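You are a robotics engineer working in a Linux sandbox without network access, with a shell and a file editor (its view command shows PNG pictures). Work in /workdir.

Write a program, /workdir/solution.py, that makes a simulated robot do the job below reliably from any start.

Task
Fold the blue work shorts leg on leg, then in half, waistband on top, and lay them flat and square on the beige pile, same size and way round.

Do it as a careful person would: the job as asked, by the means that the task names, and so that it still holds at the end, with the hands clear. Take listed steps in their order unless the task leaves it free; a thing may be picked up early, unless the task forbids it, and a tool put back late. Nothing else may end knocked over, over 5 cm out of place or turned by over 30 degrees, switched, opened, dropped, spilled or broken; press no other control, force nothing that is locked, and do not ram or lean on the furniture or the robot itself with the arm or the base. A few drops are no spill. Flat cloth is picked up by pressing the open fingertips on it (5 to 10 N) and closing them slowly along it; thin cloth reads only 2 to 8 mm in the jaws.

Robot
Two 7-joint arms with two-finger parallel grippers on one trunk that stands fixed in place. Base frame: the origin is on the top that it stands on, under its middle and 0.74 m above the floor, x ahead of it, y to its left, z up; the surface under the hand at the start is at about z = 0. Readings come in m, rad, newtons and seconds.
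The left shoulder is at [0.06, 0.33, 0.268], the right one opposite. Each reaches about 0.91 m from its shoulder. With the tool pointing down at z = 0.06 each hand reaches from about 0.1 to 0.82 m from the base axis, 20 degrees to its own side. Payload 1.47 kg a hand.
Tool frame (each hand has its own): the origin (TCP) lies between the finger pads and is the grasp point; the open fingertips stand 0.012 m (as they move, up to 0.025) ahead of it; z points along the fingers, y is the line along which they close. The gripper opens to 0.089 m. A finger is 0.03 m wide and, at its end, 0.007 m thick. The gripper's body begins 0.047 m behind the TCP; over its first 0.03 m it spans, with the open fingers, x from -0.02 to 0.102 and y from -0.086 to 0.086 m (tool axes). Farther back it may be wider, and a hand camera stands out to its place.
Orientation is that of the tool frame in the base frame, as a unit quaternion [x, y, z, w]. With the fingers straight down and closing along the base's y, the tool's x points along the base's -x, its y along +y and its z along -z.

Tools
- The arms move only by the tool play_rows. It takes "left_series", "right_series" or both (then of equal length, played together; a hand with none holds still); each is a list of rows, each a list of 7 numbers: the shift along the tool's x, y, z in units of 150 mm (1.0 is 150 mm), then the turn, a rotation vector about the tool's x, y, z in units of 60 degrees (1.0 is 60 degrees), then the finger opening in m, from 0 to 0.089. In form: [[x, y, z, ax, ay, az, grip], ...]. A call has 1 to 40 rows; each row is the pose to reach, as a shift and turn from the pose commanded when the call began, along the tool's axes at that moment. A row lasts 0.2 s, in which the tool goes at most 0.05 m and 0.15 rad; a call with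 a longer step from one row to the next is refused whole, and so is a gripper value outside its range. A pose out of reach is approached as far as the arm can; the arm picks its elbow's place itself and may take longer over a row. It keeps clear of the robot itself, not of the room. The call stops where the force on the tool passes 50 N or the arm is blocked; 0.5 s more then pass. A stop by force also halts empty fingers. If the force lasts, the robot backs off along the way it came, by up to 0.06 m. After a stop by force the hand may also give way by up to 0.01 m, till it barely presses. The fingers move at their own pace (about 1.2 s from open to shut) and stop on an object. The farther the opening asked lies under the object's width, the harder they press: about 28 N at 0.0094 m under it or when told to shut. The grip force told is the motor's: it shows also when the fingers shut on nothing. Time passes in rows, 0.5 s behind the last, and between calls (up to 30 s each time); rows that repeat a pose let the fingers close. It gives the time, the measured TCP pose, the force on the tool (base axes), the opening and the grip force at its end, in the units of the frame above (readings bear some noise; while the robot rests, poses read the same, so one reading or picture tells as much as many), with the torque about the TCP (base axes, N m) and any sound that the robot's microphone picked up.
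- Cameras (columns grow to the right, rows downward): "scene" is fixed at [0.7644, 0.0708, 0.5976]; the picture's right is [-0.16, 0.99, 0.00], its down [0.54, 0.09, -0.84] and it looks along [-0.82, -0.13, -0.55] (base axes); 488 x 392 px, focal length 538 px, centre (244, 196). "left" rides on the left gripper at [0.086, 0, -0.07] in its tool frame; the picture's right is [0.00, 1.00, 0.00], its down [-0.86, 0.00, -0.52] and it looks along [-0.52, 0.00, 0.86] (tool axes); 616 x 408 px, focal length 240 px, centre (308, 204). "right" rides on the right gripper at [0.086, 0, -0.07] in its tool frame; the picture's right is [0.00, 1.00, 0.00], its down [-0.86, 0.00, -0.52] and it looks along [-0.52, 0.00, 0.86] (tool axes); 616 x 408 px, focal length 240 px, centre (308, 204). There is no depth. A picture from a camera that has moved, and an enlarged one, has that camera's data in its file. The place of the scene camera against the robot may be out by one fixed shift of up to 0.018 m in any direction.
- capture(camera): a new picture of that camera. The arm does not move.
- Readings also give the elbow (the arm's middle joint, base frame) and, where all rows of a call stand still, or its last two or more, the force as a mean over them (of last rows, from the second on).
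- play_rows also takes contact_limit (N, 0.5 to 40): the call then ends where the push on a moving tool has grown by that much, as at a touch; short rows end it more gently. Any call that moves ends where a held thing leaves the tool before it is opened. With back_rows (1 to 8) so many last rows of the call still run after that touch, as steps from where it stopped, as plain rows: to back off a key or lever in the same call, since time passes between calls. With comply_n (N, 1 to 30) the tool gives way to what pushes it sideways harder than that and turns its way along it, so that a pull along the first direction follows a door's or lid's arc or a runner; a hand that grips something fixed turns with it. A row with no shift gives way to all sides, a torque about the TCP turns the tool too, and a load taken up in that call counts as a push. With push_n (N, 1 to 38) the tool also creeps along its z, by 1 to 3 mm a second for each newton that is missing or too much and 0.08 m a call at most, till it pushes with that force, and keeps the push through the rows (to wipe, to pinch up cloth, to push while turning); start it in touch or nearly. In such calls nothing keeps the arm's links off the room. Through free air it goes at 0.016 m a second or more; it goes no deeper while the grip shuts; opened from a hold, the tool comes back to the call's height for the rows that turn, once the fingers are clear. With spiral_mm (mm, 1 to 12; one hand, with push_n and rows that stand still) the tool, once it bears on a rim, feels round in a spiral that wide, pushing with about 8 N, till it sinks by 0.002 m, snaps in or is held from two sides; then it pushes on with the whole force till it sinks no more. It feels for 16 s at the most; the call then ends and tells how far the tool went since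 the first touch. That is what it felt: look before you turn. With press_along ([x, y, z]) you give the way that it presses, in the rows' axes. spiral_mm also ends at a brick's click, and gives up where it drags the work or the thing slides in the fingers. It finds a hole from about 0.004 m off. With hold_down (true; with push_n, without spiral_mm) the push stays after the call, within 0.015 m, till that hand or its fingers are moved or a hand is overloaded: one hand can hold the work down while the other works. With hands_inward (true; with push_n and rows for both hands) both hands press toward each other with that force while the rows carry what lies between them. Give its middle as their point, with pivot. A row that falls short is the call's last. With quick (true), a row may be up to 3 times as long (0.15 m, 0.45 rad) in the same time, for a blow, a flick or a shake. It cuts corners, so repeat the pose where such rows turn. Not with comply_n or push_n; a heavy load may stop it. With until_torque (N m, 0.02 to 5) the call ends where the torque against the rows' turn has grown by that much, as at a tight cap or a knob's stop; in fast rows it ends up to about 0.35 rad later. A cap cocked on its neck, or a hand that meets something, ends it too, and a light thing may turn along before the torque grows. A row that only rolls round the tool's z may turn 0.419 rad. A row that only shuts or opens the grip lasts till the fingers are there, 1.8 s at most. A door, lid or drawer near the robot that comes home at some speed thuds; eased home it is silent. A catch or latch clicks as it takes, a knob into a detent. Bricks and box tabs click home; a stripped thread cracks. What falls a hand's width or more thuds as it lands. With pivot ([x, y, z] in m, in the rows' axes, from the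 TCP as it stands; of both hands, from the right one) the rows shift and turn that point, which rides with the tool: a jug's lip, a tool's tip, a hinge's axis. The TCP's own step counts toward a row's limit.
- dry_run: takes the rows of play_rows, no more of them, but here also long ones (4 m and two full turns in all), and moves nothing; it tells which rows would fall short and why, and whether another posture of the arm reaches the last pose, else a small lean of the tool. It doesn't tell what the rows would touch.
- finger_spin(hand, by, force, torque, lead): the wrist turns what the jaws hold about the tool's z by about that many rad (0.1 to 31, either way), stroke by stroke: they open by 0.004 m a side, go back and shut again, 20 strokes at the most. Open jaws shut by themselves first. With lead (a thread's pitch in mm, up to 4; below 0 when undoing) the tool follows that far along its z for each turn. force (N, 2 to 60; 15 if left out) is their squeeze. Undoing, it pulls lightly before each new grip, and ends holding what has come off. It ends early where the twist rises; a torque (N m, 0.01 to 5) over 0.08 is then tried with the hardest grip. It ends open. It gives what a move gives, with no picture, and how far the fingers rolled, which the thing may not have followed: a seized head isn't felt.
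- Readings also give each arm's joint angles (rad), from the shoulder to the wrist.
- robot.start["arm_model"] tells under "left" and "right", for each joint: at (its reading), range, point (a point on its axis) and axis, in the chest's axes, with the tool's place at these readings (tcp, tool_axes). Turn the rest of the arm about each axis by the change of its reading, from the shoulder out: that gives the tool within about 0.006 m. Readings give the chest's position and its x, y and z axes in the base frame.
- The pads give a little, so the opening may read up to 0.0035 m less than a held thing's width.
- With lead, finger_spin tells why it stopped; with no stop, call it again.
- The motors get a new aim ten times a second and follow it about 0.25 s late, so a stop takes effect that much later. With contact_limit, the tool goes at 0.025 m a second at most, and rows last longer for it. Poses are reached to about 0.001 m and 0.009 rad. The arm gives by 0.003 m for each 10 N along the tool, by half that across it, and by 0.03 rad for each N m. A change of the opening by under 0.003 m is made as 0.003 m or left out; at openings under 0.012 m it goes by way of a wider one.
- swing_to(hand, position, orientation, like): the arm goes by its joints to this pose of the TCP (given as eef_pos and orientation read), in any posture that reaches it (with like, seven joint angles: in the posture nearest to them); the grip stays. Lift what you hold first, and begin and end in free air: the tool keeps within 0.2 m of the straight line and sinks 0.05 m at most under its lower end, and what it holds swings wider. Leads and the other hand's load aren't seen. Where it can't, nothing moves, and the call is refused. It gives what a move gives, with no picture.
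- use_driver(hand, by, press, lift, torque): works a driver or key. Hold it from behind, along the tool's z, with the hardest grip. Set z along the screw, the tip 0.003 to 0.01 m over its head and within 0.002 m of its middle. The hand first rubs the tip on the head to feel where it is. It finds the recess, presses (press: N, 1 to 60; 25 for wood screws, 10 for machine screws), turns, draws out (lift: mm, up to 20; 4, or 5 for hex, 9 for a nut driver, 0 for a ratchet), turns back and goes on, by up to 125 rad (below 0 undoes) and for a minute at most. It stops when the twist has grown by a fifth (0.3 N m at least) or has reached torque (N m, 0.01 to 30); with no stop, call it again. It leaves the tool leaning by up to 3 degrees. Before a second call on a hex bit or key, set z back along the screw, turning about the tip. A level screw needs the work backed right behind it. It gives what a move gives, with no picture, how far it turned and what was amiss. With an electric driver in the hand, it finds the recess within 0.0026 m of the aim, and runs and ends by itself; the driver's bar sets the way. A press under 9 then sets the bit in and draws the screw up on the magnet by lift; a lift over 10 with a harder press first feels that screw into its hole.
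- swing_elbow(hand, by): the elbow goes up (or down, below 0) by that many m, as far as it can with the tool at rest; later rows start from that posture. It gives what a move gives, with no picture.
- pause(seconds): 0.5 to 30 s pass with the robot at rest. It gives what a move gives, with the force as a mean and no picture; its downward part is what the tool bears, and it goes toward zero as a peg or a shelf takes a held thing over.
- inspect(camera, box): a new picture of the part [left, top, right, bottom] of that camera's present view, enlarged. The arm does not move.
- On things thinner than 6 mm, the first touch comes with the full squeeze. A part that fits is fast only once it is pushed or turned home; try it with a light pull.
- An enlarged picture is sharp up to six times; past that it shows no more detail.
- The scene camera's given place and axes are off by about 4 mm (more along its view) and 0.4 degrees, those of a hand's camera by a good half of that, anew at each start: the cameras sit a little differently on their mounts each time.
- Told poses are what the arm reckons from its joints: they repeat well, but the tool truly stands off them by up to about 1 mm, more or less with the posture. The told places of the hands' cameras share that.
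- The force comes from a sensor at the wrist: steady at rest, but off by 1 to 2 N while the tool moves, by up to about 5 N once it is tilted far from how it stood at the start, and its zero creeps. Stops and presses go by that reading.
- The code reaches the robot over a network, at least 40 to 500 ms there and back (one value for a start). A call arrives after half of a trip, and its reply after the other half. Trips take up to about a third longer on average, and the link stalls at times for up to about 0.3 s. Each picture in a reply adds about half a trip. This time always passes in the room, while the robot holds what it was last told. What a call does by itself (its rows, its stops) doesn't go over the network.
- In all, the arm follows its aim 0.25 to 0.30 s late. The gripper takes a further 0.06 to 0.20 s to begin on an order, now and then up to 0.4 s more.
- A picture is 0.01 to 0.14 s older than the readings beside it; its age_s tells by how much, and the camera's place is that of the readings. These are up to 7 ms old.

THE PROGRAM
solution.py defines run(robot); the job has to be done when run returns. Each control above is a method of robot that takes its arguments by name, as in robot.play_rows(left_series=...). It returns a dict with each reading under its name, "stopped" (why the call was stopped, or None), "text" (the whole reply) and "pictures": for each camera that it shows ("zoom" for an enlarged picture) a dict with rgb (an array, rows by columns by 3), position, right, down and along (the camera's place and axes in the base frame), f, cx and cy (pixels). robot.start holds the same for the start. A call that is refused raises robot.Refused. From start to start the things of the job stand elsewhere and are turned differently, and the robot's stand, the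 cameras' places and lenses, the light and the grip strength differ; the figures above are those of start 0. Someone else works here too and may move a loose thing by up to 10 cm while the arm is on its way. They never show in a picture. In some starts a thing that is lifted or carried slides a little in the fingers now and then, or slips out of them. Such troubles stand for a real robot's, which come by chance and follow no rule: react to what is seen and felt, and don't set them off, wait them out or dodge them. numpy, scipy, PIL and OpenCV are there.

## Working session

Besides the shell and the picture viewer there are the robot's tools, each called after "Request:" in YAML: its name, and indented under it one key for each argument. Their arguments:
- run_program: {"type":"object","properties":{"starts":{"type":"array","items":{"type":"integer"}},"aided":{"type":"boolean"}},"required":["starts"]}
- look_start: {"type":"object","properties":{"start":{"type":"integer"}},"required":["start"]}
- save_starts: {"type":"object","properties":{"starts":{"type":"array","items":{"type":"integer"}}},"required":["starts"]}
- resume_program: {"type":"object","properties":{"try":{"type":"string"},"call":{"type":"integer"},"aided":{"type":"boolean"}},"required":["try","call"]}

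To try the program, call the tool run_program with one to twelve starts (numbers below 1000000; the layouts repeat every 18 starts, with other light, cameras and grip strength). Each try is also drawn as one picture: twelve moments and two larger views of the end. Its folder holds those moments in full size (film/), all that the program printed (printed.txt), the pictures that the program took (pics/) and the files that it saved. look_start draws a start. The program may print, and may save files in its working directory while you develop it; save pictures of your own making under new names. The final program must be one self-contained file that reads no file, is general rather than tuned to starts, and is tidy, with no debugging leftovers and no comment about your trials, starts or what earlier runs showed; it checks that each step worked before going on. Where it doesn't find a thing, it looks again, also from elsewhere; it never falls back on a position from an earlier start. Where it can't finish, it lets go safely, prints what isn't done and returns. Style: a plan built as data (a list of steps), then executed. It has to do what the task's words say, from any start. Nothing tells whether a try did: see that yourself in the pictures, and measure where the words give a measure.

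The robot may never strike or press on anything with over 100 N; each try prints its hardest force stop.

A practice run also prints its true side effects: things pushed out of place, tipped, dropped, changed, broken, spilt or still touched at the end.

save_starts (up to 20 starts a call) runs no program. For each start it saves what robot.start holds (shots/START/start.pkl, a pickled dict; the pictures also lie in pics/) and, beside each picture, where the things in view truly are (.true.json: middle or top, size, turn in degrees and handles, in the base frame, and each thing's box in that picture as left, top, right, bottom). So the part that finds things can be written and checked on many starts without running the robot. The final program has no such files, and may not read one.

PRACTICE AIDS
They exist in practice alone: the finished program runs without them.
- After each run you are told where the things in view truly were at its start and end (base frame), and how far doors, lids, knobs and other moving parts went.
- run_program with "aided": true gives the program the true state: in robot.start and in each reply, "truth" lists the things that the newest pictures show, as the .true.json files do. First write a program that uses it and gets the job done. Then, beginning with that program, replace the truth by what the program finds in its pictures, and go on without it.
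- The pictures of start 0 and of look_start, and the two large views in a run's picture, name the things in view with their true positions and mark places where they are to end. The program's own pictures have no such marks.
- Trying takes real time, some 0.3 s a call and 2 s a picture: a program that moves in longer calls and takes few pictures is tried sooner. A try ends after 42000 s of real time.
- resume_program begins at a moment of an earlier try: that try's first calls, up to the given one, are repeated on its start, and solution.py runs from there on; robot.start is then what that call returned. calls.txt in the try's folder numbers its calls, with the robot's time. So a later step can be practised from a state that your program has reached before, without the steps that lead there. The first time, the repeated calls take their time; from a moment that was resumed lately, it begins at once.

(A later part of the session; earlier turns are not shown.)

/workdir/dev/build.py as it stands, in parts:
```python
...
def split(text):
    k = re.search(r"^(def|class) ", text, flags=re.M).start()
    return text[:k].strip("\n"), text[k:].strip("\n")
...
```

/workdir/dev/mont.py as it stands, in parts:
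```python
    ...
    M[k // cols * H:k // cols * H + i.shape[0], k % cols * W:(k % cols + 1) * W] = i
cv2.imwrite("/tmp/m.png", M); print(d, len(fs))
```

Request:
run_program:
  starts: [540,542,543,544,546,547,548,550,551,553,554,555]
  aided: false

```text
start 540: the program ran to its end; ended at 207 s after 95 calls; force stops 0; side effects: none; picture: runs/023_start540/film.png
truly, at the start (base frame, m): blue work shorts middle [0.244, -0.018, 0.027], its own corners (two of the hem, then the upper outer ends) [[0.284, -0.059, 0.002], [0.29, 0.065, 0.001], [0.288, 0.008, 0.013], [0.333, -0.027, 0.001]], the middle of its top edge [0.282, 0.12, 0.034], 24% lying open; folded beige work shorts middle [0.309, -0.406, 0.024], turned -91.0 degrees; folded beige work shorts middle [0.301, -0.406, 0.008], turned -94.0 degrees; leaflet middle [0.761, 0.125, 0.133], turned 90.0 degrees
truly, at the end (base frame, m): blue work shorts middle [0.307, -0.38, 0.044], its own corners (two of the hem, then the upper outer ends) [[0.335, -0.531, 0.033], [0.361, -0.549, 0.036], [0.462, -0.433, 0.021], [0.449, -0.434, 0.059]], the middle of its top edge [0.468, -0.258, 0.049], 30% lying open; folded beige work shorts middle [0.309, -0.409, 0.024], turned -90.0 degrees; folded beige work shorts middle [0.301, -0.406, 0.008], turned -94.0 degrees
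0 s: find the pile and the shorts
12 s: unfold the shorts in the air
66 s: spread them with the waistband flat
92 s: lay them flat by the waistband
130 s: fold leg on leg
175 s: fold them in half and lay them on the pile
200 s: check that they lie square on the pile
size and edges are within 1.7 cm of the pile's
Done: the shorts lie folded on the pile.

start 542: the program ran to its end; ended at 279 s after 112 calls; force stops 0; side effects: none; picture: runs/023_start542/film.png
truly, at the start (base frame, m): blue work shorts middle [0.183, -0.095, 0.027], its own corners (two of the hem, then the upper outer ends) [[0.177, -0.037, 0.002], [0.096, -0.132, 0.001], [0.133, -0.088, 0.013], [0.119, -0.033, 0.001]], the middle of its top edge [0.069, -0.18, 0.033], 24% lying open; folded beige work shorts middle [0.482, 0.339, 0.024], turned 63.0 degrees; folded beige work shorts middle [0.484, 0.324, 0.008], turned 61.0 degrees
truly, at the end (base frame, m): blue work shorts middle [0.485, 0.312, 0.043], its own corners (two of the hem, then the upper outer ends) [[0.503, 0.465, 0.034], [0.5, 0.494, 0.034], [0.38, 0.423, 0.041], [0.395, 0.401, 0.064]], the middle of its top edge [0.301, 0.262, 0.056], 29% lying open; folded beige work shorts middle [0.482, 0.339, 0.024], turned 64.0 degrees; folded beige work shorts middle [0.484, 0.324, 0.008], turned 61.0 degrees
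0 s: find the pile and the shorts
12 s: unfold the shorts in the air
69 s: spread them with the waistband flat
98 s: lay them flat by the waistband
trouble: the hips do not lie at their full width
142 s: lay them flat by the waistband
186 s: fold leg on leg
245 s: fold them in half and lay them on the pile
272 s: check that they lie square on the pile
size and edges are within 1.2 cm of the pile's
Done: the shorts lie folded on the pile.

start 543: the program ran to its end; ended at 760 s after 399 calls; force stops 0; side effects: none; picture: runs/023_start543/film.png
truly, at the start (base frame, m): blue work shorts middle [0.342, -0.21, 0.027], its own corners (two of the hem, then the upper outer ends) [[0.296, -0.174, 0.002], [0.308, -0.298, 0.001], [0.302, -0.241, 0.013], [0.253, -0.213, 0.001]], the middle of its top edge [0.323, -0.351, 0.034], 24% lying open; folded beige work shorts middle [0.342, 0.203, 0.024], turned 98.0 degrees; folded beige work shorts middle [0.349, 0.2, 0.008], turned 96.0 degrees
truly, at the end (base frame, m): blue work shorts middle [0.363, 0.178, 0.042], its own corners (two of the hem, then the upper outer ends) [[0.296, 0.326, 0.033], [0.257, 0.311, 0.041], [0.211, 0.194, 0.041], [0.22, 0.212, 0.053]], the middle of its top edge [0.225, 0.048, 0.056], 31% lying open; folded beige work shorts middle [0.342, 0.203, 0.024], turned 98.0 degrees; folded beige work shorts middle [0.349, 0.2, 0.008], turned 96.0 degrees
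0 s: find the pile and the shorts
14 s: unfold the shorts in the air
70 s: spread them with the waistband flat
trouble: the waistband does not lie flat
100 s: unfold the shorts in the air
134 s: spread them with the waistband flat
trouble: the waistband does not lie flat
162 s: unfold the shorts in the air
194 s: spread them with the waistband flat
219 s: lay them flat by the waistband
trouble: the hips do not lie at their full width
264 s: lay them flat by the waistband
trouble: the hips do not lie at their full width
308 s: lay them flat by the waistband
348 s: fold leg on leg
392 s: fold them in half and lay them on the pile
418 s: check that they lie square on the pile
size and edges are within 2.0 cm of the pile's
trouble: the shorts do not match the pile
426 s: unfold the shorts in the air
trouble: a hand fell short of its place
438 s: unfold the shorts in the air
496 s: spread them with the waistband flat
trouble: the waistband does not lie flat
523 s: unfold the shorts in the air
554 s: spread them with the waistband flat
trouble: the waistband does not lie flat
582 s: unfold the shorts in the air
617 s: spread them with the waistband flat
642 s: lay them flat by the waistband
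685 s: fold leg on leg
728 s: fold them in half and lay them on the pile
754 s: check that they lie square on the pile
size and edges are within 1.3 cm of the pile's
Done: the shorts lie folded on the pile.

start 544: the program ran to its end; ended at 276 s after 130 calls; force stops 0; side effects: none; picture: runs/023_start544/film.png
truly, at the start (base frame, m): blue work shorts middle [0.351, -0.213, 0.027], its own corners (two of the hem, then the upper outer ends) [[0.311, -0.172, 0.002], [0.305, -0.296, 0.001], [0.307, -0.239, 0.013], [0.262, -0.204, 0.001]], the middle of its top edge [0.313, -0.351, 0.034], 24% lying open; folded beige work shorts middle [0.349, 0.238, 0.024], turned 78.0 degrees; folded beige work shorts middle [0.351, 0.228, 0.008], turned 75.0 degrees
truly, at the end (base frame, m): blue work shorts middle [0.362, 0.211, 0.042], its own corners (two of the hem, then the upper outer ends) [[0.345, 0.36, 0.033], [0.329, 0.394, 0.048], [0.219, 0.274, 0.049], [0.256, 0.286, 0.056]], the middle of its top edge [0.202, 0.123, 0.057], 30% lying open; folded beige work shorts middle [0.349, 0.238, 0.024], turned 78.0 degrees; folded beige work shorts middle [0.351, 0.228, 0.008], turned 75.0 degrees
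0 s: find the pile and the shorts
16 s: unfold the shorts in the air
72 s: spread them with the waistband flat
106 s: lay them flat by the waistband
trouble: the hips do not lie at their full width
154 s: lay them flat by the waistband
193 s: fold leg on leg
241 s: fold them in half and lay them on the pile
269 s: check that they lie square on the pile
size and edges are within 0.8 cm of the pile's
Done: the shorts lie folded on the pile.

start 546: the program ran to its end; ended at 802 s after 401 calls; force stops 0; side effects: none; picture: runs/023_start546/film.png
truly, at the start (base frame, m): blue work shorts middle [0.318, -0.282, 0.027], its own corners (two of the hem, then the upper outer ends) [[0.27, -0.25, 0.001], [0.291, -0.372, 0.001], [0.281, -0.315, 0.013], [0.23, -0.291, 0.001]], the middle of its top edge [0.31, -0.424, 0.034], 24% lying open; folded beige work shorts middle [0.357, 0.121, 0.024], turned 109.0 degrees; folded beige work shorts middle [0.368, 0.112, 0.008], turned 106.0 degrees
truly, at the end (base frame, m): blue work shorts middle [0.38, 0.106, 0.043], its own corners (two of the hem, then the upper outer ends) [[0.256, 0.24, 0.05], [0.285, 0.231, 0.033], [0.239, 0.121, 0.056], [0.221, 0.108, 0.038]], the middle of its top edge [0.269, -0.056, 0.051], 30% lying open; folded beige work shorts middle [0.357, 0.121, 0.024], turned 109.0 degrees; folded beige work shorts middle [0.368, 0.112, 0.008], turned 106.0 degrees
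0 s: find the pile and the shorts
12 s: unfold the shorts in the air
68 s: spread them with the waistband flat
trouble: the waistband does not lie flat
99 s: unfold the shorts in the air
158 s: spread them with the waistband flat
186 s: lay them flat by the waistband
trouble: the legs do not lie flat
245 s: lay them flat by the waistband
trouble: the cloth lies in ridges
298 s: lay them flat by the waistband
trouble: the legs do not lie flat
348 s: lay them flat by the waistband
trouble: the legs do not lie flat
397 s: unfold the shorts in the air
430 s: spread them with the waistband flat
trouble: the waistband does not lie flat
462 s: unfold the shorts in the air
505 s: spread them with the waistband flat
trouble: the waistband does not lie flat
535 s: unfold the shorts in the air
trouble: stopped in row 12 (right hand): the held thing left the tool; the commanded pose is now the measured one
561 s: unfold the shorts in the air
595 s: spread them with the waistband flat
624 s: lay them flat by the waistband
trouble: the hips do not lie at their full width
670 s: lay them flat by the waistband
715 s: fold leg on leg
763 s: fold them in half and lay them on the pile
793 s: check that they lie square on the pile
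size and edges are within 0.8 cm of the pile's
Done: the shorts lie folded on the pile.

start 547: the program ran to its end; ended at 317 s after 144 calls; force stops 0; side effects: none; picture: runs/023_start547/film.png
truly, at the start (base frame, m): blue work shorts middle [0.257, -0.231, 0.027], its own corners (two of the hem, then the upper outer ends) [[0.221, -0.186, 0.001], [0.205, -0.31, 0.001], [0.212, -0.252, 0.013], [0.17, -0.214, 0.001]], the middle of its top edge [0.208, -0.365, 0.033], 24% lying open; folded beige work shorts middle [0.32, 0.16, 0.024], turned 105.0 degrees; folded beige work shorts middle [0.328, 0.153, 0.008], turned 102.0 degrees
truly, at the end (base frame, m): blue work shorts middle [0.341, 0.143, 0.042], its own corners (two of the hem, then the upper outer ends) [[0.242, 0.25, 0.034], [0.208, 0.292, 0.025], [0.194, 0.156, 0.049], [0.208, 0.151, 0.056]], the middle of its top edge [0.238, -0.018, 0.054], 30% lying open; folded beige work shorts middle [0.32, 0.16, 0.024], turned 105.0 degrees; folded beige work shorts middle [0.328, 0.153, 0.008], turned 102.0 degrees
0 s: find the pile and the shorts
16 s: unfold the shorts in the air
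79 s: spread them with the waistband flat
trouble: the waistband does not lie flat
112 s: unfold the shorts in the air
148 s: spread them with the waistband flat
176 s: lay them flat by the waistband
223 s: fold leg on leg
273 s: fold them in half and lay them on the pile
308 s: check that they lie square on the pile
size and edges are within 1.0 cm of the pile's
Done: the shorts lie folded on the pile.

start 548: the program ran to its end; ended at 650 s after 341 calls; force stops 0; side effects: none; picture: runs/023_start548/film.png
truly, at the start (base frame, m): blue work shorts middle [0.331, -0.289, 0.027], its own corners (two of the hem, then the upper outer ends) [[0.288, -0.25, 0.002], [0.293, -0.375, 0.001], [0.29, -0.317, 0.013], [0.242, -0.287, 0.001]], the middle of its top edge [0.305, -0.429, 0.034], 24% lying open; folded beige work shorts middle [0.308, 0.163, 0.024], turned 83.0 degrees; folded beige work shorts middle [0.315, 0.155, 0.008], turned 81.0 degrees
truly, at the end (base frame, m): blue work shorts middle [0.321, 0.133, 0.043], its own corners (two of the hem, then the upper outer ends) [[0.264, 0.293, 0.065], [0.298, 0.305, 0.033], [0.188, 0.211, 0.055], [0.205, 0.176, 0.048]], the middle of its top edge [0.16, 0.041, 0.05], 31% lying open; folded beige work shorts middle [0.308, 0.163, 0.024], turned 83.0 degrees; folded beige work shorts middle [0.315, 0.155, 0.008], turned 81.0 degrees
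0 s: find the pile and the shorts
14 s: unfold the shorts in the air
68 s: spread them with the waistband flat
trouble: the waistband does not lie flat
94 s: unfold the shorts in the air
123 s: spread them with the waistband flat
147 s: lay them flat by the waistband
trouble: the hips do not lie at their full width
195 s: lay them flat by the waistband
239 s: fold leg on leg
trouble: the cloth lies in ridges
295 s: unfold the shorts in the air
427 s: spread them with the waistband flat
455 s: lay them flat by the waistband
trouble: an end of the waistband is tucked in
457 s: unfold the shorts in the air
494 s: spread them with the waistband flat
521 s: lay them flat by the waistband
566 s: fold leg on leg
618 s: fold them in half and lay them on the pile
644 s: check that they lie square on the pile
size and edges are within 0.9 cm of the pile's
Done: the shorts lie folded on the pile.

start 550: the program ran to its end; ended at 229 s after 112 calls; force stops 0; side effects: none; picture: runs/023_start550/film.png
truly, at the start (base frame, m): blue work shorts middle [0.273, -0.159, 0.027], its own corners (two of the hem, then the upper outer ends) [[0.243, -0.109, 0.002], [0.21, -0.229, 0.001], [0.225, -0.174, 0.013], [0.188, -0.13, 0.001]], the middle of its top edge [0.206, -0.284, 0.034], 24% lying open; folded beige work shorts middle [0.354, 0.248, 0.024], turned 74.0 degrees; folded beige work shorts middle [0.352, 0.236, 0.008], turned 71.0 degrees
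truly, at the end (base frame, m): blue work shorts middle [0.36, 0.224, 0.042], its own corners (two of the hem, then the upper outer ends) [[0.337, 0.38, 0.034], [0.333, 0.407, 0.039], [0.237, 0.306, 0.047], [0.25, 0.31, 0.059]], the middle of its top edge [0.194, 0.142, 0.058], 29% lying open; folded beige work shorts middle [0.354, 0.248, 0.024], turned 74.0 degrees; folded beige work shorts middle [0.352, 0.236, 0.008], turned 71.0 degrees
0 s: find the pile and the shorts
14 s: unfold the shorts in the air
70 s: spread them with the waistband flat
105 s: lay them flat by the waistband
148 s: fold leg on leg
193 s: fold them in half and lay them on the pile
222 s: check that they lie square on the pile
size and edges are within 1.2 cm of the pile's
Done: the shorts lie folded on the pile.

start 551: the program ran to its end; ended at 353 s after 150 calls; force stops 0; side effects: none; picture: runs/023_start551/film.png
truly, at the start (base frame, m): blue work shorts middle [0.266, -0.338, 0.027], its own corners (two of the hem, then the upper outer ends) [[0.24, -0.287, 0.001], [0.199, -0.405, 0.001], [0.217, -0.35, 0.013], [0.184, -0.304, 0.001]], the middle of its top edge [0.191, -0.459, 0.034], 24% lying open; folded beige work shorts middle [0.311, 0.192, 0.024], turned 93.0 degrees; folded beige work shorts middle [0.319, 0.193, 0.008], turned 90.0 degrees
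truly, at the end (base frame, m): blue work shorts middle [0.331, 0.17, 0.043], its own corners (two of the hem, then the upper outer ends) [[0.278, 0.318, 0.033], [0.252, 0.307, 0.063], [0.212, 0.217, 0.039], [0.207, 0.232, 0.063]], the middle of its top edge [0.183, 0.061, 0.059], 29% lying open; folded beige work shorts middle [0.311, 0.192, 0.024], turned 93.0 degrees; folded beige work shorts middle [0.319, 0.193, 0.008], turned 90.0 degrees
0 s: find the pile and the shorts
16 s: unfold the shorts in the air
82 s: spread them with the waistband flat
113 s: lay them flat by the waistband
trouble: the hips do not lie at their full width
166 s: lay them flat by the waistband
trouble: the hips do not lie at their full width
212 s: lay them flat by the waistband
256 s: fold leg on leg
309 s: fold them in half and lay them on the pile
345 s: check that they lie square on the pile
size and edges are within 1.9 cm of the pile's
Done: the shorts lie folded on the pile.

start 553: the program ran to its end; ended at 566 s after 276 calls; force stops 0; side effects: none; picture: runs/023_start553/film.png
truly, at the start (base frame, m): blue work shorts middle [0.276, -0.292, 0.027], its own corners (two of the hem, then the upper outer ends) [[0.23, -0.256, 0.002], [0.241, -0.379, 0.001], [0.236, -0.322, 0.013], [0.187, -0.294, 0.001]], the middle of its top edge [0.256, -0.433, 0.034], 24% lying open; folded beige work shorts middle [0.309, 0.158, 0.024], turned 105.0 degrees; folded beige work shorts middle [0.317, 0.151, 0.008], turned 103.0 degrees
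truly, at the end (base frame, m): blue work shorts middle [0.329, 0.139, 0.042], its own corners (two of the hem, then the upper outer ends) [[0.254, 0.252, 0.033], [0.21, 0.273, 0.045], [0.177, 0.14, 0.051], [0.192, 0.165, 0.047]], the middle of its top edge [0.217, -0.007, 0.057], 30% lying open; folded beige work shorts middle [0.309, 0.158, 0.024], turned 105.0 degrees; folded beige work shorts middle [0.317, 0.151, 0.008], turned 103.0 degrees
0 s: find the pile and the shorts
15 s: unfold the shorts in the air
74 s: spread them with the waistband flat
105 s: lay them flat by the waistband
148 s: fold leg on leg
198 s: fold them in half and lay them on the pile
232 s: check that they lie square on the pile
size and edges are within 2.2 cm of the pile's
trouble: the shorts do not match the pile
243 s: unfold the shorts in the air
trouble: a hand fell short of its place
256 s: unfold the shorts in the air
334 s: spread them with the waistband flat
trouble: the cloth slipped out
348 s: unfold the shorts in the air
362 s: spread them with the waistband flat
391 s: lay them flat by the waistband
trouble: the hips do not lie at their full width
436 s: lay them flat by the waistband
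478 s: fold leg on leg
527 s: fold them in half and lay them on the pile
557 s: check that they lie square on the pile
size and edges are within 1.4 cm of the pile's
Done: the shorts lie folded on the pile.

start 554: the program ran to its end; ended at 251 s after 113 calls; force stops 0; side effects: none; picture: runs/023_start554/film.png
truly, at the start (base frame, m): blue work shorts middle [0.182, -0.078, 0.027], its own corners (two of the hem, then the upper outer ends) [[0.175, -0.02, 0.002], [0.095, -0.116, 0.001], [0.132, -0.071, 0.013], [0.117, -0.017, 0.001]], the middle of its top edge [0.068, -0.164, 0.033], 24% lying open; folded beige work shorts middle [0.507, 0.339, 0.024], turned 40.0 degrees; folded beige work shorts middle [0.509, 0.33, 0.008], turned 38.0 degrees
truly, at the end (base frame, m): blue work shorts middle [0.505, 0.306, 0.043], its own corners (two of the hem, then the upper outer ends) [[0.591, 0.436, 0.034], [0.585, 0.459, 0.045], [0.448, 0.454, 0.046], [0.442, 0.424, 0.071]], the middle of its top edge [0.305, 0.332, 0.052], 30% lying open; folded beige work shorts middle [0.508, 0.339, 0.024], turned 40.0 degrees; folded beige work shorts middle [0.509, 0.33, 0.008], turned 38.0 degrees
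0 s: find the pile and the shorts
17 s: unfold the shorts in the air
62 s: spread them with the waistband flat
90 s: lay them flat by the waistband
trouble: the hips do not lie at their full width
131 s: lay them flat by the waistband
170 s: fold leg on leg
221 s: fold them in half and lay them on the pile
245 s: check that they lie square on the pile
size and edges are within 1.4 cm of the pile's
Done: the shorts lie folded on the pile.

start 555: the program ran to its end; ended at 336 s after 174 calls; force stops 0; side effects: none; picture: runs/023_start555/film.png
truly, at the start (base frame, m): blue work shorts middle [0.341, -0.372, 0.027], its own corners (two of the hem, then the upper outer ends) [[0.302, -0.33, 0.001], [0.293, -0.454, 0.001], [0.297, -0.397, 0.013], [0.252, -0.361, 0.001]], the middle of its top edge [0.3, -0.509, 0.033], 24% lying open; folded beige work shorts middle [0.326, 0.161, 0.024], turned 78.0 degrees; folded beige work shorts middle [0.328, 0.152, 0.008], turned 76.0 degrees
truly, at the end (base frame, m): blue work shorts middle [0.335, 0.138, 0.044], its own corners (two of the hem, then the upper outer ends) [[0.264, 0.296, 0.033], [0.332, 0.279, 0.033], [0.217, 0.231, 0.051], [0.194, 0.196, 0.033]], the middle of its top edge [0.169, 0.057, 0.052], 30% lying open; folded beige work shorts middle [0.326, 0.161, 0.024], turned 78.0 degrees; folded beige work shorts middle [0.328, 0.152, 0.008], turned 76.0 degrees
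0 s: find the pile and the shorts
14 s: unfold the shorts in the air
68 s: spread them with the waistband flat
trouble: the waistband does not lie flat
94 s: unfold the shorts in the air
128 s: spread them with the waistband flat
trouble: the waistband does not lie flat
156 s: unfold the shorts in the air
188 s: spread them with the waistband flat
214 s: lay them flat by the waistband
259 s: fold leg on leg
302 s: fold them in half and lay them on the pile
328 s: check that they lie square on the pile
size and edges are within 2.0 cm of the pile's
Done: the shorts lie folded on the pile.
```

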